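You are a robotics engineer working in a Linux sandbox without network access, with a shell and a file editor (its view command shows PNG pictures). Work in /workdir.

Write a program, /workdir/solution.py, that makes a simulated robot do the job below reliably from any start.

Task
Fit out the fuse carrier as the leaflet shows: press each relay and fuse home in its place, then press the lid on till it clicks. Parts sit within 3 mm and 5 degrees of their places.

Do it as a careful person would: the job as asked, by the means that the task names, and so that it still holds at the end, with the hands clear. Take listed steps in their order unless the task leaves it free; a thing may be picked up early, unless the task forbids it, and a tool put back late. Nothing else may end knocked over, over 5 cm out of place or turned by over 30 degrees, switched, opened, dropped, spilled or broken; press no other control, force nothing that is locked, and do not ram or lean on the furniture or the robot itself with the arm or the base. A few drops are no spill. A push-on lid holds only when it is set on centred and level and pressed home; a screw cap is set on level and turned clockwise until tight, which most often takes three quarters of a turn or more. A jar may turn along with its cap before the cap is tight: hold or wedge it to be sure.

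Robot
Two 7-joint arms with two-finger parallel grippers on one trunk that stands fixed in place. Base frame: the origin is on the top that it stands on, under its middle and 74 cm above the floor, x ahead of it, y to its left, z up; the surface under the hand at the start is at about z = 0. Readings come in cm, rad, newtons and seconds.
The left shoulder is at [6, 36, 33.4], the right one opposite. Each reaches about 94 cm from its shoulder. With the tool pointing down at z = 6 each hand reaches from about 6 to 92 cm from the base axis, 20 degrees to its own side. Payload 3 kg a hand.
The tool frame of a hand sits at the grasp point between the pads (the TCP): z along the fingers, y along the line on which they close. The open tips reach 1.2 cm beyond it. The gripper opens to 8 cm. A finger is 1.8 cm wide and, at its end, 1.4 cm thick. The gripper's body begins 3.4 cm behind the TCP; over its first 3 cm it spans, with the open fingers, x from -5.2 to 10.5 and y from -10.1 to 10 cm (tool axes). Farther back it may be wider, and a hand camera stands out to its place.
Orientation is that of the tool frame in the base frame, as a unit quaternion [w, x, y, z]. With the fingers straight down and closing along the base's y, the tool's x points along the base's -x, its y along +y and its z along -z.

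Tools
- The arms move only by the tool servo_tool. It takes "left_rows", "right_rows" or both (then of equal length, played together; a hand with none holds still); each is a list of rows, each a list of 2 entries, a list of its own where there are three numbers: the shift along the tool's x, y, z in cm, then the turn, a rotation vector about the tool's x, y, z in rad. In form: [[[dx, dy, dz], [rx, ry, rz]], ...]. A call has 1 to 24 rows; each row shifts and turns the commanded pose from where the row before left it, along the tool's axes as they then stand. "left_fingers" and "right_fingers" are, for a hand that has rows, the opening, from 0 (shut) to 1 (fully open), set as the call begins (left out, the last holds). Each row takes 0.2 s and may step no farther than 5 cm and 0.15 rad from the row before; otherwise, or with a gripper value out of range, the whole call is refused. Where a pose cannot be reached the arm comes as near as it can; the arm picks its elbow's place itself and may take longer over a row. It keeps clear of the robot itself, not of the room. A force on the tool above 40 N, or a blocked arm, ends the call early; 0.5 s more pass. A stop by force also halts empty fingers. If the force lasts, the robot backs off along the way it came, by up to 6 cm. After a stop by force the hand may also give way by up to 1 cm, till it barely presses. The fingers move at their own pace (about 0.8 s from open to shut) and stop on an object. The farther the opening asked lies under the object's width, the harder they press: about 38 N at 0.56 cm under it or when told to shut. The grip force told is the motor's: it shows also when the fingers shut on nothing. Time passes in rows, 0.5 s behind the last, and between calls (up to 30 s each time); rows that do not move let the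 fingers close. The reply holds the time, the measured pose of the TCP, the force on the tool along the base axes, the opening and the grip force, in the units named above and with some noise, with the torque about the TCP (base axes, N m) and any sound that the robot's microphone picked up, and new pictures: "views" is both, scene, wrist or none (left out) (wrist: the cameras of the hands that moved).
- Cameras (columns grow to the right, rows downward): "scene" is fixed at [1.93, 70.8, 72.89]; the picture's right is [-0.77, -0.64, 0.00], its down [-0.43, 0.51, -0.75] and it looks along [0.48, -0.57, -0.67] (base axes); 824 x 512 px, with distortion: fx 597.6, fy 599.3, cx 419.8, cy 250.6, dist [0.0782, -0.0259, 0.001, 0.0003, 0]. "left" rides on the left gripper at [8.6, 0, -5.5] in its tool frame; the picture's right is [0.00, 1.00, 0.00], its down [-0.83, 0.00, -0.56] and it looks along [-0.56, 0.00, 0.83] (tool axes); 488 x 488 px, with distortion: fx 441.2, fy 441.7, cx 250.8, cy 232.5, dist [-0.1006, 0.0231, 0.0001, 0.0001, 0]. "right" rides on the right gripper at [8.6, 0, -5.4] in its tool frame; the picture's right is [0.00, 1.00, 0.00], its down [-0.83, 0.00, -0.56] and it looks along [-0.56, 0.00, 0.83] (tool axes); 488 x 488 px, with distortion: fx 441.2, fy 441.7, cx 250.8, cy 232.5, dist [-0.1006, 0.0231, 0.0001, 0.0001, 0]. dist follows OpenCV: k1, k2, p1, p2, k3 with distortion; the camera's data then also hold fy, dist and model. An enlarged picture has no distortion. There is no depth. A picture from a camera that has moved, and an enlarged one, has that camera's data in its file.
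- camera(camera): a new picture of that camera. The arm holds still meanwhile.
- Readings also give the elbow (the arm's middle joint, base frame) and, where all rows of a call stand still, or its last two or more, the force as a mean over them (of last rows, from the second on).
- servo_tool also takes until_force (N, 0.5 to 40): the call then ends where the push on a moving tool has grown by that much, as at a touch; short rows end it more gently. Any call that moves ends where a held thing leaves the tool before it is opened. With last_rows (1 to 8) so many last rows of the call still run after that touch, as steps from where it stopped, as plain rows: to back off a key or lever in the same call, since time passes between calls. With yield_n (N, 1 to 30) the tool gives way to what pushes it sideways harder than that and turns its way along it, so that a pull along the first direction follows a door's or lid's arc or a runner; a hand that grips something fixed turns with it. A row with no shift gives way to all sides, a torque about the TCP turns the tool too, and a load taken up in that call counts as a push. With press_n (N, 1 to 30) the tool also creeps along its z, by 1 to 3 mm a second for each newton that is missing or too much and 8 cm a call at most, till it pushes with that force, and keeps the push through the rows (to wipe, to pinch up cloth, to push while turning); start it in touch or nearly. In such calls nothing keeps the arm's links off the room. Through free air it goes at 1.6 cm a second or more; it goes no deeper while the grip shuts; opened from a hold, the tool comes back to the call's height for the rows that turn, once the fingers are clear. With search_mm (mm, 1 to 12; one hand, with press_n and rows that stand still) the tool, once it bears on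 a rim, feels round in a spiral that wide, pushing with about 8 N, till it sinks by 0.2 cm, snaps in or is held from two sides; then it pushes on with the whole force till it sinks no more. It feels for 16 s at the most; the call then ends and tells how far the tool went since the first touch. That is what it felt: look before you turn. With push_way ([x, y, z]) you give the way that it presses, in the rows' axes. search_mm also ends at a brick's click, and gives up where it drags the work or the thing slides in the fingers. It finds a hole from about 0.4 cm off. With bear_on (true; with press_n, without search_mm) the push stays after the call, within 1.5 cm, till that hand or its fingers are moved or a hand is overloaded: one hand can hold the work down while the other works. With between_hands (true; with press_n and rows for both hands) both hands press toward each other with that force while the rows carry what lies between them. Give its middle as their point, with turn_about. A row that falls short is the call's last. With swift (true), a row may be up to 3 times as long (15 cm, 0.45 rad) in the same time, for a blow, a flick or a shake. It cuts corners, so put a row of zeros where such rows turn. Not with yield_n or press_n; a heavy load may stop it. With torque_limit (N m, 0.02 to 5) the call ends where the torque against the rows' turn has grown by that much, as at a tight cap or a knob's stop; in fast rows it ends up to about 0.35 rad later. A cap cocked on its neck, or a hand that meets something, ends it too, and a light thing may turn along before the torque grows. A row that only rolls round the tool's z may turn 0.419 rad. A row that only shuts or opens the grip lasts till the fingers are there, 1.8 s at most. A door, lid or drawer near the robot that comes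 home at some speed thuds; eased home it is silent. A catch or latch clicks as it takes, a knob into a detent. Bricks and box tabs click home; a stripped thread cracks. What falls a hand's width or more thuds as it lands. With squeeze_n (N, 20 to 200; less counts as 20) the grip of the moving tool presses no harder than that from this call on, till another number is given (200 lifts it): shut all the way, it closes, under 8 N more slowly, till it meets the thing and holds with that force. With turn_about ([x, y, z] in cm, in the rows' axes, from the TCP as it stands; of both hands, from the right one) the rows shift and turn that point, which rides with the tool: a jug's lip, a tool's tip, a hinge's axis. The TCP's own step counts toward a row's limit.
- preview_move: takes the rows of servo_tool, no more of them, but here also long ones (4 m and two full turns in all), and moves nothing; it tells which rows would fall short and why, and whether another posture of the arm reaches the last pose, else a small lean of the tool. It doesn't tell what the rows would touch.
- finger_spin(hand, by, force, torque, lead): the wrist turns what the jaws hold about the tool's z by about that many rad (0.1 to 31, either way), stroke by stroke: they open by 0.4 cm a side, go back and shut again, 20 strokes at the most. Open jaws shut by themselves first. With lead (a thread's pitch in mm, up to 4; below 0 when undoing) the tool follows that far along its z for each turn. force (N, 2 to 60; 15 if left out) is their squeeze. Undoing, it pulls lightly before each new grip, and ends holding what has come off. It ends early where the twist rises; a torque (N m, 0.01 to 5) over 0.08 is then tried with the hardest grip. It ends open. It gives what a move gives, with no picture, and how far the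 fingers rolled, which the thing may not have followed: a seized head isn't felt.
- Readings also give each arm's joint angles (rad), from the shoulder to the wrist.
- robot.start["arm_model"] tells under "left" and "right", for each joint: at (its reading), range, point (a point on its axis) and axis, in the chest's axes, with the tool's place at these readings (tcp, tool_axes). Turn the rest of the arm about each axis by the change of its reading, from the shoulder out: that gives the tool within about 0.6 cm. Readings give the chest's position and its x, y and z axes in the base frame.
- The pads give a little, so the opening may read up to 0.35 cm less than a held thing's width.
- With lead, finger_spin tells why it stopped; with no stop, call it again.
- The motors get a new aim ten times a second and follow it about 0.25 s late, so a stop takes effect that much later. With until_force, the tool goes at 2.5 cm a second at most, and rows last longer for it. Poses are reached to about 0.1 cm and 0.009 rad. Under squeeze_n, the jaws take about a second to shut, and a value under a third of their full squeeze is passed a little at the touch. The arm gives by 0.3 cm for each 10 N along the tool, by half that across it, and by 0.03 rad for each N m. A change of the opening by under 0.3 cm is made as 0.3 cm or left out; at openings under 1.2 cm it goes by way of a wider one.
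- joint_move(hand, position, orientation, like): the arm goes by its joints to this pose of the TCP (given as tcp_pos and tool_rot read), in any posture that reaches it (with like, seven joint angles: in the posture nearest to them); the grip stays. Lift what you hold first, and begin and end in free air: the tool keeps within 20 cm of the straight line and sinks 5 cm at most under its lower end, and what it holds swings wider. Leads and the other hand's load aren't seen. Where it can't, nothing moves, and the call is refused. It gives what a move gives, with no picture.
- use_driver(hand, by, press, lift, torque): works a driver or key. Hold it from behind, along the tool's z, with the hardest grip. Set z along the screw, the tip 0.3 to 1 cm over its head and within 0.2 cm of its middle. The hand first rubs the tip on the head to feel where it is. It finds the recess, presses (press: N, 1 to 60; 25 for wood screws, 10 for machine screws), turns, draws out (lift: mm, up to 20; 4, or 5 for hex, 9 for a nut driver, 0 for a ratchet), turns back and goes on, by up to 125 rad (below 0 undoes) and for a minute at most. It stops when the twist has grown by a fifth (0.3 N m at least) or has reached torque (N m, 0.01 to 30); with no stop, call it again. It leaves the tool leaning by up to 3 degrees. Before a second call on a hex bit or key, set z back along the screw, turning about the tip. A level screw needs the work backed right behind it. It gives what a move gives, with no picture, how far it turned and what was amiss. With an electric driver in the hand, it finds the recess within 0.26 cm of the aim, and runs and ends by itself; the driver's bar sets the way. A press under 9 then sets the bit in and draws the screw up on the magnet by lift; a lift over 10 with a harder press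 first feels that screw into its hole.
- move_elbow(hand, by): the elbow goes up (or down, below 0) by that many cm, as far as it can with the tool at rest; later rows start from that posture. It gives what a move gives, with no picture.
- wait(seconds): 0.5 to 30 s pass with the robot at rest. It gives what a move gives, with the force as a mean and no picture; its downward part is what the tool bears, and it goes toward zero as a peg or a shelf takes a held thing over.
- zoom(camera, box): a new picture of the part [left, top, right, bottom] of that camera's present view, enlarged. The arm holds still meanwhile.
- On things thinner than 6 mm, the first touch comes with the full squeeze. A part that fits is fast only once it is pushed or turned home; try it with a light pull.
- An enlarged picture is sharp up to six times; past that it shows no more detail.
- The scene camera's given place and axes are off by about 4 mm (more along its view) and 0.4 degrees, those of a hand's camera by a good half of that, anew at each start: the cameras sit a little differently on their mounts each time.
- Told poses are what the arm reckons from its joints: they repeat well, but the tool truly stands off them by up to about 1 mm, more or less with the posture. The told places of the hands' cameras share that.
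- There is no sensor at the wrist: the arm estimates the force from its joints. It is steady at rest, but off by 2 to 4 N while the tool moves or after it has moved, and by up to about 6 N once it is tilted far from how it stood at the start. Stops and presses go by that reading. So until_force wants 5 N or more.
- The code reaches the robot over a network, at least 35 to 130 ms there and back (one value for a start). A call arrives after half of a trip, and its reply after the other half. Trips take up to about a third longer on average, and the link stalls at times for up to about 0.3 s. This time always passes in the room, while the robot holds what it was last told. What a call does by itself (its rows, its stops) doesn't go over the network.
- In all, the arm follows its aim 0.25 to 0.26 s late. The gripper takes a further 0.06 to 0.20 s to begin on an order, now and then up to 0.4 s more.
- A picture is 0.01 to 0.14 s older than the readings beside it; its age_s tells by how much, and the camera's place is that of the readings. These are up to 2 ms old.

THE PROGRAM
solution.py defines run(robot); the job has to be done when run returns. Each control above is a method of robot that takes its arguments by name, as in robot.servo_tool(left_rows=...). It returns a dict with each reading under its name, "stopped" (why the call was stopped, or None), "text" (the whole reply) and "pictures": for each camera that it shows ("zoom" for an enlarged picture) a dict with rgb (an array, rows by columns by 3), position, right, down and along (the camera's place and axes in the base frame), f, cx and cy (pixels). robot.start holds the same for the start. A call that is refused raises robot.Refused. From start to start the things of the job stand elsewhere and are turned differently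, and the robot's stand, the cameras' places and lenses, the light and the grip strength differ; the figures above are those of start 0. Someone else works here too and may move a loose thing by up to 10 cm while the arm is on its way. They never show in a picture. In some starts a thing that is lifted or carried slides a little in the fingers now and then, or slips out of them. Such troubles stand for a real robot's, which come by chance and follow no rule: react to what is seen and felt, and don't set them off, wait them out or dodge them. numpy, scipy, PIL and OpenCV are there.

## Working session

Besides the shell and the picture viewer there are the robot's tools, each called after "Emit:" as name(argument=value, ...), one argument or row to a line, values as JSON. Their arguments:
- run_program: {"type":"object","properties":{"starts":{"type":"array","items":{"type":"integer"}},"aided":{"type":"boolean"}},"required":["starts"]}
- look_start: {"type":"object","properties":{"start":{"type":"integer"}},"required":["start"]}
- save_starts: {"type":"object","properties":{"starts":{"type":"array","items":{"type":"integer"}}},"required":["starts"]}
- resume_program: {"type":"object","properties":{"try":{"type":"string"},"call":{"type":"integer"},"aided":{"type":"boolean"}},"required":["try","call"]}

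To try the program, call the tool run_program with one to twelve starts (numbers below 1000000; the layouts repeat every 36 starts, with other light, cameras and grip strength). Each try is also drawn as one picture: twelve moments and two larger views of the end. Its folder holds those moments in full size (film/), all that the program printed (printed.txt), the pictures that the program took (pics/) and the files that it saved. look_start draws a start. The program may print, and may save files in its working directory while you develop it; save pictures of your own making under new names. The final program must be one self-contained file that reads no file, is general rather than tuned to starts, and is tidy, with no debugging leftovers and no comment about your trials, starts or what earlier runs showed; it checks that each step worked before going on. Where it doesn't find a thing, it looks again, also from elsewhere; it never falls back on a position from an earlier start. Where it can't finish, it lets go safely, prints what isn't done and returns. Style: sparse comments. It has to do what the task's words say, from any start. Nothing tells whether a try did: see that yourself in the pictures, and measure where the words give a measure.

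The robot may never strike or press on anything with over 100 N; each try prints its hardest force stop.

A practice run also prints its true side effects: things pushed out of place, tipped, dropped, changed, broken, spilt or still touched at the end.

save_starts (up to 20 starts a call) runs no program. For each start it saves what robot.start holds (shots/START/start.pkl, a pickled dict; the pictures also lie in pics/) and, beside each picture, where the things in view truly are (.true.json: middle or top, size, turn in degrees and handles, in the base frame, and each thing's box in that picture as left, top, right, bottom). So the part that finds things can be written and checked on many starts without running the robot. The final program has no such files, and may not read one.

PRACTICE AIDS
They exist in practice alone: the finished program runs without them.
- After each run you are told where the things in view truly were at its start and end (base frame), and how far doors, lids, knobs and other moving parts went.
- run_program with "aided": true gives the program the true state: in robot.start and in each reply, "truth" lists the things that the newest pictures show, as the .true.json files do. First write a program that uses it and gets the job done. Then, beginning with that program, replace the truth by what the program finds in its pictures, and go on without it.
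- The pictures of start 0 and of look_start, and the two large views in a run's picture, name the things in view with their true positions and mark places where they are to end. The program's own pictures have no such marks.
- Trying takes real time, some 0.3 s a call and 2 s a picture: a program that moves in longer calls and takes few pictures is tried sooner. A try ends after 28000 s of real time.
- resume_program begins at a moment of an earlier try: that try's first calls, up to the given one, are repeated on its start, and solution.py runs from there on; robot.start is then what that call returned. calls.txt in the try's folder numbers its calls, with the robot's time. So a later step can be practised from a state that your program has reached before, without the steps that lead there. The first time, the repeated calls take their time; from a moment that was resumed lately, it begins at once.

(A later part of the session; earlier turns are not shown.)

```bash
cd /workdir; cat src/h_scout.py src/i_plan.py
```

```text
# ---------------------------------------------------------------- finding things

SURVEY = [(37, 6), (19, 20), (34, 39)]
SEARCH = [(30, 0), (42, 22), (42, -22), (16, 16), (16, -16), (26, 44), (26, -44), (46, 44), (46, -44),
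          (3, 15), (3, -15), (12, 56), (12, -56), (58, 30), (58, -30), (36, 64), (36, -64)]
SURE, LIKELY = 0.62, 0.42
PARKED = np.array([-2.1, 0, 1.2, 2.0, 0, 1.7, 0])


class Scout(Rig):
    """Finds the things on the bench and keeps track of them."""

    def __init__(self, robot):
        super().__init__(robot)
        self.parts = make_parts()
        self.carrier = self.lid = self.holder = self.held = self.grasp = None
        self.sights = []

    def supports(self):
        return self.things['carrier'] + self.things['racks'] + self.things.get('lid', [])[:1]

    def socket(self, part):
        return self.carrier @ part.seat

    def socketed(self, part):
        """Whether the part was last seen with its pins in its socket."""
        if part.pose is None:
            return False
        off = inv(self.socket(part)) @ part.pose
        return (np.abs(off[:3, 3]) < (0.4, 0.4, 0.8)).all() and min(gap_between(off, way)[1] for way in part.twins) < 10

    def note_carrier(self, T):
        self.carrier = T
        self.things.update(carrier=carrier_solids(T), racks=rack_solids(T))

    def note_lid(self, T):
        self.lid = T
        self.things['lid'] = [] if T is None else lid_solids(T)

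    def note(self, part, T, leads=()):
        part.pose, part.leads = T, list(leads) if T is None else [apply(T, part.middle)]
        rough = [block(pose(lead), (-2.2, -2.2, -1.5), (2.2, 2.2, part.half[0])) for lead in part.leads[:1]]
        self.things[part.name] = rough if T is None else part.solids(T)

    def park(self, hand):
        """Swings the arm out to its side, with the shoulder's housing turned away from the bench's middle."""
        goal = self.chain[hand].tool(PARKED)[0]
        if gap_between(self.tool(hand), goal)[0] > 3:
            try:
                self.travel(hand, goal, like=PARKED)
            except Setback:
                self.travel(hand, goal)

    def aimed(self, hand, point, away, yaw, pitch):
        """The tool pose from which the camera has the point a little above the middle of its picture."""
        T = hand_down((0, 0, 0), yaw, pitch)
        return pose(point - apply(T @ self.camera[hand], (0, -0.08 * away, away))) @ T

    def watch(self, point, away):
        """Brings a camera to where it sees the point, from another side than lately; returns its hand."""
        around = point + np.array([(x, y, 0) for x in (-1.3, 0, 1.3) for y in (-1.3, 0, 1.3)])
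        screens = [solid for solid in self.scenery()[1:] if distance(point, solid) > 0]
        choices = []
        for hand, yaw, pitch in itertools.product(HANDS, range(0, 360, 30), (8, 25)):
            goal = self.aimed(hand, point, away, yaw, pitch)
            eye = apply(goal, self.camera[hand][:3, 3])
            cost = (6 * hidden(around, eye, screens).mean() + 0.02 * pitch + 0.02 * np.linalg.norm(goal[:3, 3] - self.tool(hand)[:3, 3])
                    + 3 * sum(np.linalg.norm(eye - old) < 0.4 * away for old in self.sights))
            for _, strain in itertools.islice(self.options(hand, goal, solids=self.scenery(), count=2), 1):
                choices.append((cost + strain, hand, goal, eye))
        for _, hand, goal, eye in sorted(choices, key=lambda choice: choice[0])[:3]:
            try:
                self.park(OTHER[hand])
                self.travel(hand, goal)
                self.sights.append(eye)
                return hand
            except Setback as setback:
                print(setback)
        return None

    def survey(self):
        """Calibrates both cameras and finds the carrier, the leaflet, the lid and about where the parts are."""
        views = []
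        for hand in HANDS:
            self.line(hand, shift(z=max(40 - self.tool(hand)[2, 3], 0.1)) @ self.tool(hand), gap=6.4)
        for hand in HANDS:
            self.park(OTHER[hand])
            for x, y in SURVEY:
                self.travel(hand, self.aimed(hand, np.array([x, SIDE[hand] * y, 0]), 48, 0, 30))
                if self.mount[hand] is BASE:
                    self.mount[hand] = pose(find_mount(self.look(hand), self.tool(hand), self.gap(hand)))
                    self.fingers(hand, 0)
                views.append(self.look(hand))
        carrier, leaflet = CARRIER_WORDS.search(views, CARRIER_TOP), find_leaflet(views)
        for x, y in SEARCH:
            if carrier is not None and leaflet is not None:
                break
            hand = self.watch(np.array([x, y, 0.0]), 52)
            views += [self.look(hand)] if hand else []
            carrier = CARRIER_WORDS.search(views[-1:], CARRIER_TOP) if carrier is None else carrier
            leaflet = find_leaflet(views) if leaflet is None else leaflet
        if carrier is None:
            raise DeadEnd('the carrier was not found')
        self.note_carrier(carrier)
        self.things['leaflet'] = [] if leaflet is None else leaflet_solids(leaflet)
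        self.note_lid(LID_WORDS.search(views, LID_TOP))
        self.clutter = 5.0
        for view in views:
            view.screens += self.things['leaflet']
            for part in self.parts:
                self.glimpse(part, view)

    def glimpse(self, part, view, keen=False):
        """Updates about where the part may be; returns the spots that this view offers."""
        screens, view.screens = view.screens, [s for s in view.screens if not any(s is own for own in self.things.get(part.name, ()))]
        spots = part.spots(view, self.supports(), keen)
        if part.pose is None or not any(np.linalg.norm(spot - part.leads[0]) < 2 for spot in spots):
            unseen = [lead for lead in part.leads if not view.shows(lead + np.r_[np.eye(3), -np.eye(3)[:2]], 8).all()]
            if part.pose is None or not unseen:
                self.note(part, None, spots[:2] + unseen + spots[2:])
        view.screens = screens
        return spots

    def examine(self, hand, part, spots, bar=SURE, keen=False):
        """Looks closely at the spots till the part is at one of them with a rating above the bar."""
        for spot in spots[:3]:
            view = self.look(hand, spot, 3.6, skip=[part.name])
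            pixels = sorted(part.blobs(view, keen), key=lambda p: np.linalg.norm(p - view.project(spot)))
            fits = [part.locate(view, pixel, self.supports()) for pixel in pixels[:1 + keen]]
            if np.linalg.norm(spot - apply(self.socket(part), part.middle)) < 3:
                fits.append(part.in_socket(view, self.socket(part)))
            fits = [fit for fit in fits if min(distance(apply(fit[0], part.middle), solid) for solid in self.fixtures) > 0]
            T, rating = max(fits, key=lambda fit: fit[1], default=(None, 0))
            T is None or report('examine', self, part, view, T, rating)  #DBG
            if rating > bar:
                self.note(part, T)
                part.view = view
                return True
            if part.pose is None:
                rest = [lead for lead in part.leads if np.linalg.norm(lead - spot) > 2]
                self.note(part, None, rest + [spot] * bool(rating > LIKELY))
        return False

    def check_lid(self, view):
        """Follows the lid, should it have been moved."""
        view.screens = [s for s in view.screens if not any(s is own for own in self.things['lid'])]
        known = self.lid is not None
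        if known and LID_WORDS.match(view, self.lid, 0.7, 0.15, (-2, 0, 2))[0] > 0.55:
            return
        found = LID_WORDS.search([view], LID_TOP)
        if found is not None or (known and view.shows(apply(self.lid, LID_WORDS.words[:, :3] * [1, 1, 0] + 0.1 * Z), 15).all()):
            self.note_lid(found)

    def find(self, part):
        """Measures where the part and its neighbours lie now."""
        self.sights, places = [], [(np.array([x, y, 1.0]), 44) for x, y in SEARCH * 2]
        last = part.leads[0] if part.leads else self.carrier[:3, 3]
        places.sort(key=lambda place: np.linalg.norm(place[0] - last))
        places = [(last, 40)] + places[::2] + places[1::2]
        for tries in range(len(places) + 4):
            point, away = (part.leads[0], 28) if part.leads and tries % 3 < 2 else places.pop(0) if places else (last, 28)
            hand = self.watch(point, away)
            if hand is None:
                continue
            if self.gap(hand) > 1:
                self.fingers(hand, 0)
            view = self.look(hand)
            self.check_lid(view)
            spots = {other: self.glimpse(other, view, other is part and tries > 0) for other in self.parts if not other.seated}
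            if self.examine(hand, part, spots.pop(part), SURE if tries < 3 else LIKELY, tries > 0):
                for other in spots:
                    self.examine(hand, other, [spot for spot in spots[other] if np.linalg.norm(spot - part.leads[0]) < 14])
                return
        raise DeadEnd(f'the {part.name} was not found')


# ---------------------------------------------------------------- planning

Pick = collections.namedtuple('Pick', 'cost hand goal back width opening')
Drag = collections.namedtuple('Drag', 'cost hand goal back move')
DETOUR = 3.0


def crowding(gap):
    """The cost of passing obstacles by that gap."""
    return np.interp(gap, (0.15, 0.3, 0.6, 1.2), (3.0, 1.5, 0.5, 0.0))


def descents(goals, ways):
    """For each goal, poses along its way up from it, the last being 7 cm higher."""
    paths = np.repeat(goals[:, None], 6, 1)
    paths[..., :3, 3] += (ways / ways[:, 2:])[:, None] * np.array([0, 0.7, 1.5, 2.7, 4.5, 7])[:, None]
    return paths


class Planner(Scout):
    """Chooses grips and places that keep both arms clear of everything."""

    def __init__(self, robot):
        super().__init__(robot)
        self.failures = []

    def strain(self, hand, start, end, gap, skip=()):
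        """How awkward the best posture is for a straight move of the hand, or None if there is none."""
        options = self.options(hand, start, steps_between(start, end, 3), self.scenery(skip), hand_balls(gap), count=4)
        return min((strain for _, strain in itertools.islice(options, 2)), default=None)

    def shyness(self, hand, goal):
        """A cost for poses like those that have failed."""
        gaps = [gap_between(goal, failed) for other, failed in self.failures if other == hand]
        return sum(0.2 + 2.3 * np.exp(-(degrees / 16) ** 2) for cm, degrees in gaps if cm < 2.5)

    def seating_cost(self, hand, part, grip, width):
        """The cost of pressing the part in with the tool at that pose in its frame, or None if that cannot be done."""
        goal = self.socket(part) @ grip
        way = np.array([shift(z=z) @ goal for z in (0, 1, 2.5, 4.5)])
        gap = hand_clearance(way, hand_balls(width + 0.3), self.scenery([part.name])).min()
        strain = self.strain(hand, way[-1], goal, width, [part.name]) if gap > 0.1 and grip[2, 2] < -0.8 else None
        return None if strain is None else strain + 0.3 * crowding(gap) + self.shyness(hand, goal)

    def takeover(self, giver, part, grip, width, known):
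        """The best grip for the other hand on a part that the giver holds with its tool at that pose in the part's frame."""
        apart = np.full(len(part.grips), -1.0)
        for opening in {taker.opening for taker in part.grips}:
            some = [i for i, taker in enumerate(part.grips) if taker.opening == opening]
            apart[some] = hands_apart(grip, width, [part.grips[i].pose for i in some], opening)
        costs = np.array([taker.cost for taker in part.grips]) + 1.5 * crowding(apart + 0.3)
        best = None
        for i in [i for i in np.argsort(costs) if apart[i] > 0.25][:40]:
            if best and costs[i] > best.cost:
                break
            taker, key = part.grips[i], (giver, i)
            if key not in known:
                known[key] = self.seating_cost(OTHER[giver], part, taker.pose, taker.width)
            if known[key] is not None and (not best or costs[i] + known[key] < best.cost):
                best = taker._replace(cost=costs[i] + known[key])
        return best

    def clear_picks(self, part):
        """Yields grips on the loose part that the hand can come down to, the best first."""
        costs, grips, sizes = pick_grips(part)
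        body = hand_balls(3)[64:]
        looms = (grips[:, 2, :3] @ body[:, :3].T + body[:, 3]).max(1) + grips[:, 2, 3] - part.height
        upright = (grips[:, 2, 2] < -0.9) & (grips[:, 2, 3] > 1.6)
        direct = (looms < 2.9) | upright
        costs = costs + DETOUR * ~direct
        order, heap = np.argsort(costs), []
        solids = [solid for solid in self.scenery([part.name])[1:] if distance(part.leads[0], solid) < 32]
        for batch in np.array_split(order, len(order) // 500 + 1):
            while heap and heap[0][0] < costs[batch[0]]:
                yield heapq.heappop(heap)[2:]
            for opening in np.unique(sizes[batch, 1]):
                balls, some = hand_balls(opening), batch[sizes[batch, 1] == opening]
                goals = part.pose @ grips[some]
                clear = ((hand_clearance(goals, balls, solids) > 0.15) & (hand_clearance(goals, balls[64:], [TABLE]) > 0.6)
                         & (hand_clearance(goals, balls[:64], part.solids(part.pose)) > 0.1))
                some, goals = some[clear], goals[clear]
                for j, ways in enumerate((-goals[:, :3, 2], np.tile(Z, (len(goals), 1))) if len(some) else ()):
                    paths = descents(goals, ways)
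                    gaps = hand_clearance(paths, balls, solids).min(1)
                    gaps[hand_clearance(paths[:, 1:4], balls[:64], part.solids(part.pose)).min(1) < 0.1] = 0
                    for i, path, gap in zip(some[gaps > 0.15], paths[gaps > 0.15], gaps[gaps > 0.15]):
                        cost = costs[i] + crowding(gap) + 0.05 * j
                        heapq.heappush(heap, (cost, (i, j), Pick(cost, None, path[0], path[-1], *sizes[i]), direct[i], upright[i]))
        while heap:
            yield heapq.heappop(heap)[2:]

    def plan_pick(self, part, hands=HANDS):
        """The best way to pick the part up, or None."""
        best, strains, seatings, known, checks = None, {}, {}, {}, 0
        for pick, direct, upright in self.clear_picks(part):
            if len(strains) > 240 or (best and (pick.cost > best.cost - 0.4 or checks > 24)):
                break
            for hand in hands:
                key = hand, tuple(pick.goal[:3, :3].round(2).ravel()), tuple(pick.back[:2, 3].round() // 3)
                if key not in strains:
                    strains[key] = self.strain(hand, pick.back, pick.goal, pick.opening, [part.name])
                if strains[key] is None:
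                    continue
                cost, grip = pick.cost + strains[key] + self.shyness(hand, pick.goal), inv(part.pose) @ pick.goal
                if upright:
                    key += (round(grip[2, 3], 1),)
                    if key not in seatings:
                        seatings[key] = self.seating_cost(hand, part, grip, pick.width)
                    cost += 2 * DETOUR if seatings[key] is None else seatings[key] - 1
                elif direct and (not best or cost < best.cost):
                    taker = self.takeover(hand, part, grip, pick.width, known)
                    cost, checks = cost + (min(0.6 * taker.cost - 1, DETOUR) if taker else DETOUR), checks + 1
                if not best or cost < best.cost:
                    best = pick._replace(cost=cost, hand=hand)
        return best

    def plan_meeting(self, giver, part, taker):
        """A pose for the part in free air where both hands hold it at ease, and the giver's posture."""
        grip, side, best = inv(self.grasp), SIDE[giver], (np.inf, None, None)
        across = grip[:2, 2] if np.linalg.norm(grip[:2, 2]) > 0.3 else grip[:2, 0]
        facing = turn(Z, -90 * side - heading(across))
        low = [block(BASE, (-99, -99, 0), (99, 99, self.clutter + 1))]
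        for tilt, (x, y, z), yaw in itertools.product((30, 15, 50, 75), ((27, 0, 19), (33, 0, 22), (24, -9, 21), (24, 9, 21), (30, 0, 32)), (-30, 0, -55)):
            T = flat(x, y, yaw * side, z) @ turn(X, tilt * side) @ facing
            goal, other = T @ grip, T @ taker.pose
            for q, strain in itertools.islice(self.options(giver, goal, [goal @ shift(z=-3), goal @ shift(z=-7)], self.scenery() + low, count=3), 1):
                solids = self.scenery() + low + self.arm_solids(giver, q)
                for _, more in itertools.islice(self.options(OTHER[giver], other @ shift(z=-7), [other @ shift(z=-3), other], solids,
                                                             hand_balls(taker.opening), count=3), 1):
                    cost = strain + more + 0.03 * z + self.shyness(giver, goal)
                    best = min(best, (cost, T, q), key=lambda choice: choice[0])
        return best[1:]

    def plan_put_down(self, hand, part):
        """A tool pose that lays the held part on a free patch of the bench, from where it is easy to take."""
        rests = [rest @ way for rest in part.rests for way in part.turns]
        rest = min(rests, key=lambda T: (T @ inv(self.grasp))[2, 2] - 0.35 * (abs(T[2, 2]) < 0.5 and part.half @ np.abs(T[2, :2]) < 1.45))
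        rest = shift(*-apply(rest, part.middle)[:2], 0.05 - apply(rest, part.corners)[:, 2].min()) @ rest
        laying = rest @ inv(self.grasp)
        laying[2, 3] += max(0.1 - hand_clearance(laying, hand_balls(self.gap(hand) + 1.5), [TABLE]), 0)
        retake = hand_down((0, 0, 1.7), heading(rest[:3, 2]), -15)
        solids, here, choices = self.scenery([part.name])[1:], self.tool(hand)[:2, 3], []
        for x, y in itertools.product(range(16, 50, 4), range(-52, 53, 4)):
            if min(distance(np.array([x, y, 1.0]), solid) for solid in solids) > 5.5:
                spots = np.array([flat(x, y, yaw) for yaw in range(0, 360, 30)])
                gaps = np.minimum(hand_clearance(spots @ laying, hand_balls(5), solids), hand_clearance(spots @ retake, hand_balls(5), solids))
                choices += [(0.02 * np.linalg.norm(here - (x, y)) + 0.03 * abs(x - 34) - 0.2 * gap, spot) for spot, gap in zip(spots, gaps) if gap > 1.5]
        best = np.inf, None
        for cost, spot in sorted(choices, key=lambda choice: choice[0])[:150:2]:
            strain = self.strain(hand, shift(z=7) @ spot @ laying, spot @ laying, 5)
            if strain is not None and cost + strain < best[0]:
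                again = [self.strain(other, shift(z=7) @ spot @ retake, spot @ retake, 5) for other in HANDS]
                cost += strain + min((s for s in again if s is not None), default=9) + self.shyness(hand, spot @ laying)
                best = min(best, (cost, spot @ laying), key=lambda choice: choice[0])
        return best[1]

    def plan_push(self, point):
        """The hand and its pose for pushing straight down with the tool at that point."""
        best = np.inf, None
        for hand, yaw in itertools.product(HANDS, range(0, 360, 45)):
            goal = hand_down(point, yaw)
            strain = self.strain(hand, shift(z=5) @ goal, goal, 0)
            if strain is not None:
                cost = strain + np.dot(gap_between(self.tool(hand), goal), (0.02, 0.003)) + self.shyness(hand, goal)
                best = min(best, (cost, (hand, goal)), key=lambda choice: choice[0])
        if best[1] is None:
            raise Setback('no hand can push there')
        return best[1]

    def drag_moves(self, part, solids):
        """Shifts along the bench, by direction and length, and the cost of ending there; it is infinite where the part is blocked."""
        shifts = np.array([[pose(turn(Z, angle)[:3, 0] * length) for length in np.arange(1, 22.1, 1.5)] for angle in range(0, 360, 15)])
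        room = hand_clearance(shifts @ part.pose, np.c_[part.skin, np.zeros(len(part.skin))], solids)
        free = np.minimum.accumulate(room, 1) > min(part.room(part.pose, solids), 0.5) - 0.12
        lying = part.levelled(part.pose)
        yaw = heading(lying[:3, 2 if abs(lying[2, 2]) < 0.5 else 0])
        retakes = np.array([hand_down((*part.leads[0][:2], 1.65), yaw + side, pitch) for side in (0, 180) for pitch in (-15, 0, 25)])
        ease = (hand_clearance(shifts[free][:, None] @ retakes, hand_balls(4.5), solids) - [0, 0.1, 0.3, 0.1, 0.1, 0.3]).max(1)
        moves, costs = shifts[free][:, :3, 3], np.full(free.shape, np.inf)
        costs[free] = (np.interp(ease, (-3, 0.3, 0.6, 1.2, 2.4), (16, 9, 3, 1, 0)) + 0.15 * np.linalg.norm(moves, axis=1)
                       + np.maximum(8 - (part.leads[0] + moves)[:, 0], 0) + 0.3 * crowding(room[free]))
        costs[:, 0] += 6
        return shifts, costs - 0.3 * np.minimum(room[:, :1], 1)

    def drag_grips(self, part, solids):
        """Poses with the shut fingertips on the part, and poses above from which to come down to them, with costs; the best first."""
        T, sizes = part.pose, np.array([*part.half, part.height / 2])
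        up = np.abs(T[2, :3]).argmax()
        top = part.middle + np.sign(T[2, up]) * sizes * BASE[up, :3]
        offsets = [0 * Z] + [s * 0.55 * sizes * BASE[i, :3] for i in range(3) if i != up for s in (1, -1)]
        angles = list(itertools.product(range(0, 360, 10), (0, -8, -16, -24, 15, 25, 35, 45), (0, -15, 15)))
        tips = np.array([hand_down(0 * Z, yaw, pitch) @ turn(X, lean) @ shift(0.8 * np.sign(pitch), -1.2 * np.sign(lean), -TIP)
                         for yaw, pitch, lean in angles])
        goals = np.concatenate([pose(apply(T, top + offset)) @ tips for offset in offsets])
        costs = np.concatenate([np.abs(angles) @ [0, 0.03, 0.1] + 1.2 * np.linalg.norm(offset) for offset in offsets])
        sunk = shift(z=2 * sizes[up] - apply(T, top)[2]) @ goals
        clear = (hand_clearance(goals, hand_balls(0), solids) > 0.2) & (hand_clearance(sunk, hand_balls(0)[64:], [TABLE]) > 0.5)
        goals, costs, found = goals[clear], costs[clear], []
        for extra, ways in ((0, np.tile(Z, (len(goals), 1))), (0.1, -goals[:, :3, 2])) if clear.any() else ():
            paths = descents(goals, ways)
            gaps = hand_clearance(paths, hand_balls(0), solids).min(1)
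            found += [(cost + extra + crowding(gap), path[0], path[-1]) for cost, gap, path in zip(costs, gaps, paths) if gap > 0.2]
        return sorted(found, key=lambda choice: choice[0])

    def plan_drag(self, part):
        """The best way to slide the part into the open under the shut fingertips, or None."""
        solids = [solid for solid in self.scenery([part.name])[1:] if distance(part.leads[0], solid) < 48]
        shifts, ends = self.drag_moves(part, solids)
        free, best, tried = np.isfinite(ends), None, set()
        for cost, goal, back in self.drag_grips(part, solids):
            key = tuple(goal[:3, :3].round(2).ravel())
            if not free.any() or len(tried) > 150 or (best and cost + ends.min() > best.cost - 0.4):
                break
            hands = [hand for hand in HANDS if key not in tried and self.strain(hand, back, goal, 0, [part.name]) is not None]
            tried.add(key)
            if not hands:
                continue
            gaps = np.zeros(free.shape)
            gaps[free] = hand_clearance(shifts[free] @ goal, hand_balls(0), solids)
            gaps = np.minimum.accumulate(gaps, 1)
            costs = np.where(gaps > 0.2, cost + ends + 0.5 * crowding(gaps), np.inf)
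            for i in np.argsort(costs.min(1))[:3]:
                end, total = shifts[i, costs[i].argmin()] @ goal, costs[i].min()
                if total > (best.cost if best else 99) or hand_clearance(descents(end[None], Z[None]), hand_balls(0), solids).min() < 0.2:
                    continue
                onward = steps_between(back, goal, 3) + steps_between(goal, end, 3) + [shift(z=7) @ end]
                for hand in hands:
                    for _, strain in itertools.islice(self.options(hand, back, onward, solids, hand_balls(0), count=4), 1):
                        drag = Drag(total + strain + self.shyness(hand, goal), hand, goal, back, end[:3, 3] - goal[:3, 3])
                        best = drag if not best or drag.cost < best.cost else best
        return best
```

```bash
cd /workdir; cat src/j_job.py
```

```text
# ---------------------------------------------------------------- the job

LID_GRIP = 1.55
PATIENCE = 4000


class Job(Planner):
    """Picks, hands over and presses in each part, then closes the lid."""

    def __init__(self, robot):
        super().__init__(robot)
        self.exits = {}
        self.width = 0.0
        self.lid_home, self.closed = None, False

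    # ------------------------------------------------------------ holding

    def hold(self, hand, grasp, points):
        """Notes that the hand holds a thing at that pose in its tool frame, whose outline the points give."""
        self.holder, self.grasp = hand, grasp
        self.load = {other: np.zeros((0, 4)) for other in HANDS}
        if hand:
            self.load[hand] = np.c_[apply(grasp, points), np.full(len(points), 0.3)]

    def let_go(self, gap):
        hand = self.holder
        self.hold(None, None, ())
        self.fingers(hand, gap)

    def held_pose(self):
        return self.tool(self.holder) @ self.grasp

    def check_grip(self, name, width):
        """Notices when the thing has left the fingers."""
        if self.gap(self.holder) < 0.45 * width:
            self.hold(None, None, ())
            raise Setback(f'the {name} has slipped out')

    def measure_held(self, part):
        """Looks how the part sits between the fingers; tells whether it could be made out."""
        hand = self.holder
        self.call('wait', seconds=0.5)
        self.check_grip(part.name, self.width)
        part.leads = [self.held_pose()[:3, 3] * [1, 1, 0] + Z]
        view = self.look(hand, apply(self.held_pose(), 0.5 * part.middle), 3.0)
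        grasp, rating = part.in_hand(view, self.tool(hand), self.grasp)
        report('held', self, part, view, self.tool(hand) @ grasp, rating)  #DBG
        if rating > 0.35:
            self.hold(hand, grasp, part.corners)
        return rating > 0.35

    def way_out(self, hand, way, point):
        """Notes that the hand has to go along that way, till level with the point, before it travels."""
        self.exits[hand] = way, way @ point

    def back_out(self):
        for hand in list(self.exits):
            (way, end), T = self.exits.pop(hand), self.tool(hand)
            self.glide(hand, pose(way * max(end - way @ T[:3, 3], 0)) @ T)

    def approach(self, hand, above, goal, skip=()):
        try:
            self.travel(hand, above, steps_between(above, goal, 3), skip)
        except Setback:
            self.failures.append((hand, goal))
            raise

    def go_down(self, hand, goal, newtons=10):
        """A guarded straight move in among things; tells whether it arrived."""
        start = self.tool(hand)[:3, 3]
        if hand not in self.exits:
            self.way_out(hand, unit(start - goal[:3, 3]), start)
        if not self.can_reach(hand, goal):
            self.failures.append((hand, goal))
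            raise Setback(f'the {hand} arm cannot get there')
        self.line(hand, goal, step=1.5, until_force=newtons)
        return gap_between(self.tool(hand), goal)[0] < 0.35

    def grip(self, hand, width, opening, name):
        """Shuts the fingers on a thing of that width."""
        if abs(self.fingers(hand, 0) - width + 0.08) > 0.3:
            self.fingers(hand, opening)
            raise Setback(f'the {hand} hand did not close squarely on the {name}')

    # ------------------------------------------------------------ loose parts

    def pick_up(self, part):
        """Takes the loose part, or drags it into the open where it cannot be taken."""
        pick = self.plan_pick(part)
        if pick is None or pick.cost > 8:
            drag = self.plan_drag(part)
            if drag and (pick is None or drag.cost + 3 < pick.cost):
                return self.drag(part, drag)
        for _ in range(3):
            if pick is None:
                raise Setback(f'the {part.name} cannot be reached')
            hand = pick.hand
            self.park(OTHER[hand])
            self.fingers(hand, pick.opening)
            self.approach(hand, pick.back, pick.goal, [part.name])
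            self.look_again(hand, part)
            pick = self.plan_pick(part, [hand]) or self.plan_pick(part)
            if pick and pick.hand == hand and np.less(gap_between(self.tool(hand), pick.back), (3.5, 25)).all():
                break
        else:
            raise Setback(f'found no steady grip on the {part.name}')
        self.glide(hand, pick.back, gap=pick.opening)
        self.failures.append((hand, pick.goal))
        if not self.go_down(hand, pick.goal):
            raise Setback(f'the fingers met something on the way to the {part.name}')
        grasp = part.squared(inv(self.tool(hand)) @ part.pose)
        self.grip(hand, pick.width, pick.opening, part.name)
        self.hold(hand, grasp, part.corners)
        self.width = pick.width
        self.note(part, None, part.leads)
        self.things[part.name] = []

    def look_again(self, hand, part):
        """Measures the part once more from close by, together with the earlier view."""
        view = self.look(hand, part.leads[0], 3.3, skip=[part.name])
        before = part.pose
        if part.shape.score(view, before[None])[1][0] < 2.5:
            return
        T, rating = part.settle([view], before, near(before, 0.4, 5))
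        report('again', self, part, view, T, rating)  #DBG
        if rating < LIKELY - 0.1 or gap_between(before @ pose(part.middle), T @ pose(part.middle))[0] > 0.8:
            raise Setback(f'the {part.name} is not where it was')
        if part.room(T, self.supports()) > 0.6 and abs(apply(T, part.corners)[:, 2].min()) < 0.5:
            T, rating = part.settle([view], T, part.lying(part.levelled(T)), pins=0)
        else:
            both = part.settle([view, part.view], T, near(T, 0.5, 15))[0]
            T, rating = part.settle([view], both, near(both, 0.3, 2), pins=0)
        report('again2', self, part, view, T, rating)  #DBG
        self.note(part, T)

    def drag(self, part, plan):
        """Slides the part along the bench under the shut fingertips."""
        hand, before = plan.hand, part.leads[0]
        self.park(OTHER[hand])
        self.fingers(hand, 0)
        self.approach(hand, plan.back, plan.goal, [part.name])
        self.look_again(hand, part)
        goal, back = (pose((part.leads[0] - before) * [1, 1, 0]) @ T for T in (plan.goal, plan.back))
        self.glide(hand, back)
        self.failures.append((hand, goal))
        self.go_down(hand, pose((back - goal)[:3, 3] / 14) @ goal)
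        self.press(hand, 7, 4)
        if abs(self.tool(hand)[2, 3] - goal[2, 3]) > 0.7:
            raise Setback(f'the fingers did not land on the {part.name}')
        end = pose(plan.move) @ self.tool(hand)
        if not self.can_reach(hand, end):
            raise Setback(f'the {hand} arm cannot drag the {part.name} that way')
        self.way_out(hand, Z, back[:3, 3])
        self.note(part, None, [part.leads[0] + plan.move, part.leads[0]])
        self.line(hand, end, step=max(0.5, np.linalg.norm(plan.move) / 23), press_n=7, push_way=(-end[2, :3]).tolist())

    def put_down(self, part):
        """Lays the held part on a free patch of the bench."""
        hand = self.holder
        goal = self.plan_put_down(hand, part)
        if goal is None:
            raise Setback(f'found no room to lay the {part.name} down')
        self.park(OTHER[hand])
        self.approach(hand, shift(z=7) @ goal, goal)
        self.check_grip(part.name, self.width)
        self.go_down(hand, goal, 7)
        self.note(part, None, [apply(self.held_pose(), part.middle)])
        self.let_go(self.gap(hand) + 1.5)

    # ------------------------------------------------------------ from hand to hand

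    def hand_over(self, part, taker):
        """The other hand takes the part from above its top."""
        giver, hand = self.holder, OTHER[self.holder]
        meeting, posture = self.plan_meeting(giver, part, taker)
        if meeting is None:
            return self.put_down(part)
        self.failures.append((giver, meeting @ inv(self.grasp)))
        self.travel(giver, meeting @ inv(self.grasp), like=posture)
        self.measure_held(part)
        for _ in range(3):
            taker = self.takeover(giver, part, inv(self.grasp), self.width, {})
            if taker is None:
                return self.put_down(part)
            goal = self.held_pose() @ taker.pose
            self.fingers(hand, taker.opening)
            self.approach(hand, goal @ shift(z=-7), goal)
            self.call('wait', seconds=0.5)
            self.check_grip(part.name, self.width)
            view = self.look(hand, apply(self.held_pose(), part.middle), 3.0)
            grasp, rating = part.in_hand(view, self.tool(giver), self.grasp, 0.2)
            report('offer', self, part, view, self.tool(giver) @ grasp, rating)  #DBG
            if rating < 0.35:
                raise Setback(f'the {hand} camera cannot make out the {part.name}')
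            if np.less(gap_between(grasp, self.grasp), (0.35, 4)).all():
                break
            self.hold(giver, part.squared(grasp), part.corners)
        else:
            raise Setback(f'the {part.name} does not keep still')
        T = self.tool(giver) @ grasp
        self.glide(hand, T @ taker.pose @ shift(z=-6))
        if not self.go_down(hand, T @ taker.pose):
            raise Setback(f'the {hand} hand met something on the way to the {part.name}')
        self.grip(hand, taker.width, taker.opening, part.name)
        self.failures.pop()
        self.let_go(self.width + 1.4)
        self.hold(hand, part.squared(inv(self.tool(hand)) @ T), part.corners)
        self.width, self.exits = taker.width, {}
        return self.way_out(giver, -self.tool(giver)[:3, 2], apply(self.tool(giver), -7 * Z))

    # ------------------------------------------------------------ into the carrier

    def read_carrier(self, hand):
        """Measures the carrier anew with this hand's camera; returns the view."""
        view = self.look(hand, skip=['carrier'])
        if self.holder == hand:
            view.screens += self.held.solids(self.held_pose())
        T = CARRIER_WORDS.match(view, self.carrier, 0.6, 0.06, (0,))[1]
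        T, count = CARRIER_WORDS.read(view, T, near(self.carrier, (0.3, 0.3, 0.12), (0.25, 0.25, 0.6)))
        print('   carrier', hand, count, T[:3, 3], np.degrees(rotvec(T)))  #DBG
        if count >= 2 and gap_between(T, self.carrier)[0] < 0.8:
            self.note_carrier(T)
        return view

    def insert(self, part):
        """Sets the held part into its socket, presses it in and lets go."""
        hand = self.holder
        self.park(OTHER[hand])
        goal = self.socket(part) @ inv(self.grasp)
        self.approach(hand, shift(z=4.8) @ goal, goal)
        if not self.measure_held(part):
            raise Setback(f'the {part.name} cannot be made out in the hand')
        self.read_carrier(hand)
        if self.seating_cost(hand, part, inv(self.grasp), self.width) is None:
            raise Setback(f'the {part.name} has slid in the fingers')
        seat = self.socket(part)
        goal = seat @ inv(self.grasp)
        self.way_out(hand, Z, goal[:3, 3] + 4.8 * Z)
        self.glide(hand, shift(z=4.3) @ goal)
        if not self.can_reach(hand, goal):
            self.failures.append((hand, goal))
            raise Setback(f'the {hand} arm cannot reach the socket')
        self.creep(hand, shift(z=part.pins + 0.3) @ goal)
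        heard = self.press(hand, 8, 8)
        if self.held_pose()[2, 3] - seat[2, 3] > 0.8:
            heard += self.press(hand, 10, 4, search_mm=5)
        self.check_grip(part.name, self.width)
        if not -0.3 < self.held_pose()[2, 3] - seat[2, 3] < 0.8:
            raise Setback(f'the {part.name} did not find its socket')
        heard += self.press(hand, 28, 6)
        self.note(part, seat)
        self.let_go(self.gap(hand) + 0.4)
        self.back_out()
        part.seated = self.looks_socketed(hand, part) and 'snap' in heard

    def press_home(self, part):
        """Presses on the top of the socketed part with shut fingers, and checks by feel and by sight that it is home."""
        hand, goal = self.plan_push(apply(self.socket(part), (0, 0, part.height + TIP)))
        self.park(OTHER[hand])
        self.fingers(hand, 0)
        self.approach(hand, shift(z=5) @ goal, goal, [part.name])
        if not self.looks_socketed(hand, part):
            raise Setback(f'the {part.name} is not in its socket')
        goal[:2, 3] = apply(part.pose, part.height * Z)[:2]
        self.way_out(hand, Z, goal[:3, 3] + 5 * Z)
        self.creep(hand, shift(z=1.1) @ goal)
        self.press(hand, 28, 12)
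        if self.tool(hand)[2, 3] - goal[2, 3] > 0.25:
            self.line(hand, shift(z=-0.3) @ self.tool(hand), step=0.1)
        proud = self.tool(hand)[2, 3] - goal[2, 3]
        print('   proud', round(proud, 2))  #DBG
        self.back_out()
        part.seated = self.looks_socketed(hand, part) and abs(proud) < 0.27

    def looks_socketed(self, hand, part):
        view = self.look(hand, apply(self.socket(part), part.middle), 3.0, skip=[part.name])
        T, rating = part.in_socket(view, self.socket(part))
        report('seated', self, part, view, T, rating)  #DBG
        self.note(part, T if rating > 0.35 else None, [T[:3, 3]])
        return self.socketed(part)

    def pass_on(self, part):
        """Takes the held part a step on: into its socket, into the other hand, or back onto the bench."""
        self.measure_held(part)
        if self.seating_cost(self.holder, part, inv(self.grasp), self.width) is not None:
            return self.insert(part)
        taker = self.takeover(self.holder, part, inv(self.grasp), self.width, {})
        return self.hand_over(part, taker) if taker else self.put_down(part)

    def fit(self, part):
        """Works on the part till it is home."""
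        self.failures, self.held, misses, pushes = [], part, 0, 0
        for _ in range(48):
            try:
                self.back_out()
                snapshot(self)  #DBG
                if part.seated or self.state['time_s'] > PATIENCE:
                    break
                if self.holder:
                    self.put_down(part) if misses > 3 else self.pass_on(part)
                    continue
                if pushes > 2 or not self.socketed(part):
                    self.find(part)
                pushes, misses = pushes + 1 if pushes < 3 and self.socketed(part) else 0, 0
                self.press_home(part) if pushes else self.pick_up(part)
            except Setback as setback:
                print(f'Trying again: {setback}')
                misses += 1
        if not part.seated:
            raise DeadEnd(f'the {part.name} could not be fitted')

    # ------------------------------------------------------------ the lid

    def find_lid(self):
        """Measures where the lid lies now."""
        self.sights, places = [], [np.array([x, y, LID_TOP]) for x, y in SEARCH]
        last = self.carrier[:3, 3] if self.lid is None else self.lid[:3, 3]
        places = [last] + sorted(places, key=lambda place: np.linalg.norm(place - last))
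        for tries in range(len(places) + 4):
            close = self.lid is not None and tries % 3 < 2
            hand = self.watch(self.lid[:3, 3], 30) if close else self.watch(places.pop(0) if places else last, 48)
            if hand:
                view = self.look(hand, skip=['lid'])
                self.check_lid(view)
                if self.lid is not None and self.read_lid(view):
                    return
        raise DeadEnd('the lid was not found')

    def read_lid(self, view):
        T = LID_WORDS.match(view, self.lid, 1.0, 0.08, np.arange(-3, 3.1))[1]
        view.screens += lid_solids(T)[1:]
        T, count = LID_WORDS.read(view, T, near(self.lid, (1, 1, 0.15), (0.4, 0.4, 4)))
        print('   lid', count, T[:3, 3], np.degrees(rotvec(T)))  #DBG
        if count >= 4:
            self.note_lid(T)
        return count >= 4

    def plan_lid(self):
        """The hand, its pose in the lid's frame, and where the lid belongs in the carrier's frame."""
        best = np.inf, None
        for hand, side, way, pitch in itertools.product(HANDS, (90, 270), (0, 180), (0, -15, 15, 30)):
            grip = hand_down((0, 0, LID_GRIP + 0.015 * abs(pitch)), side, pitch)
            home = flat(0, 0, way, LID_TOP - LID_SKIRT)
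            cost = 0.06 * abs(pitch) + 0.005 * gap_between(self.lid, self.carrier @ home)[1]
            for goal in (self.lid @ grip, self.carrier @ home @ grip):
                gap = hand_clearance(np.array([shift(z=z) @ goal for z in (0, 3, 7)]), hand_balls(3), self.scenery(['lid'])).min()
                strain = self.strain(hand, shift(z=7) @ goal, goal, 3, ['lid']) if gap > 0.5 else None
                cost += np.inf if strain is None else strain + crowding(0.5 * gap) + self.shyness(hand, goal)
            best = min(best, (cost, (hand, grip, home)), key=lambda choice: choice[0])
        if best[1] is None:
            raise Setback('the lid cannot be reached')
        return best[1]

    def check_parts(self, hand, above):
        """Looks from above whether all parts are still home, and measures the carrier with this arm."""
        self.park(OTHER[hand])
        self.fingers(hand, 0)
        self.travel(hand, above)
        self.call('wait', seconds=0.5)
        view = self.read_carrier(hand)
        for part in self.parts:
            view.screens = [s for s in self.solids(hand, [part.name, 'carrier'])[1:] if view.covers(s)]
            score, area = part.shape.score(view, self.socket(part)[None])
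            print('   still', part.name, score, area)  #DBG
            if area > 1.5 and score < 0.3 * area:
                part.seated = self.looks_socketed(hand, part)
        return all(part.seated for part in self.parts)

    def take_lid(self):
        """Lifts the lid by its handle, once all parts are seen to be home."""
        self.find_lid()
        hand, grip, self.lid_home = self.plan_lid()
        if not self.check_parts(hand, shift(z=9) @ self.carrier @ self.lid_home @ grip):
            return
        self.fingers(hand, 3)
        self.approach(hand, shift(z=8) @ self.lid @ grip, self.lid @ grip, ['lid'])
        self.call('wait', seconds=0.5)
        if not self.read_lid(self.look(hand, skip=['lid'])):
            raise Setback('the lid is not where it was')
        goal = self.lid @ grip
        self.glide(hand, shift(z=7) @ goal)
        self.failures.append((hand, goal))
        if not self.go_down(hand, goal):
            raise Setback('the fingers met something on the way to the lid')
        self.grip(hand, 1.22, 3, 'handle of the lid')
        outline = [(x, y, z) for x in (-5.5, 0, 5.5) for y in np.linspace(-7.9, 7.9, 5) for z in (-LID_TOP, -2, 0)]
        self.hold(hand, inv(self.tool(hand)) @ self.lid, outline)
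        self.width, self.things['lid'] = 1.22, []

    def put_lid_back(self):
        hand, goal = self.holder, self.lid @ inv(self.grasp)
        self.approach(hand, shift(z=7) @ goal, goal)
        self.go_down(hand, goal, 7)
        self.note_lid(self.lid)
        self.let_go(3)

    def measure_lid(self):
        """Looks how the lid hangs in the fingers."""
        hand = self.holder
        self.call('wait', seconds=0.5)
        self.check_grip('lid', self.width)
        view, T = self.look(hand), self.held_pose()
        view.screens = hand_solids(self.tool(hand), self.gap(hand))[:4]
        T = LID_WORDS.match(view, T, 1.0, 0.06, (0,))[1]
        T, count = LID_WORDS.read(view, T, near(self.held_pose(), (0.1, 0.5, 0.2), (3, 0.7, 0.7)))
        print('   lid held', count, (inv(self.held_pose()) @ T)[:3, 3], np.degrees(rotvec(inv(self.held_pose()) @ T)))  #DBG
        if count >= 2:
            self.grasp = inv(self.tool(hand)) @ T

    def press_lid(self):
        """Sets the held lid on the carrier and presses till it clicks."""
        hand, home = self.holder, self.carrier @ self.lid_home
        goal = home @ inv(self.grasp)
        self.approach(hand, shift(z=6.5) @ goal, goal)
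        self.measure_lid()
        goal = home @ inv(self.grasp)
        self.way_out(hand, Z, goal[:3, 3] + 6.5 * Z)
        self.creep(hand, shift(z=5) @ goal)
        self.go_down(hand, shift(z=LID_SKIRT + 0.3) @ goal)
        self.creep(hand, shift(z=LID_SKIRT + 0.3) @ goal)
        heard = self.press(hand, 8, 8)
        if self.tool(hand)[2, 3] - goal[2, 3] > 0.6:
            heard += self.press(hand, 10, 4, search_mm=6)
        if self.tool(hand)[2, 3] - goal[2, 3] > 0.6:
            raise Setback('the lid did not go down over the carrier')
        heard += self.press(hand, 30, 8)
        if 'snap' not in heard:
            raise Setback('the lid did not click')
        self.closed = True
        self.let_go(3)
        self.note_lid(home)

    def close(self):
        """Fits whatever part is not home, then works on the lid till it has clicked."""
        misses = 0
        for _ in range(16):
            for part in self.parts:
                if not part.seated:
                    self.fit(part)
                    self.failures = []
            try:
                self.back_out()
                snapshot(self)  #DBG
                if self.closed:
                    return
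                if self.holder:
                    self.put_lid_back() if misses > 2 else self.press_lid()
                else:
                    misses, self.held = 0, None
                    self.take_lid()
            except Setback as setback:
                print(f'Trying again: {setback}')
                misses += 1

    def finish(self):
        """Leaves both hands empty and clear."""
        steps = [self.back_out] + 3 * [self.unload] + [self.back_out] + [lambda hand=hand: self.park(hand) for hand in HANDS]
        for step in steps:
            try:
                step()
            except Setback as setback:
                print(setback)

    def unload(self):
        if self.holder:
            self.put_down(self.held) if self.held else self.put_lid_back()


def run(robot):
    job = Job(robot)
    try:
        job.survey()
        job.close()
    except (Setback, DeadEnd) as trouble:
        print(f'Giving up: {trouble}')
    job.finish()
    undone = [part.name for part in job.parts if not part.seated] + ([] if job.closed else ['lid'])
    print('Not fitted: ' + ', '.join(undone) if undone else 'All parts are home and the lid has clicked shut.')
```

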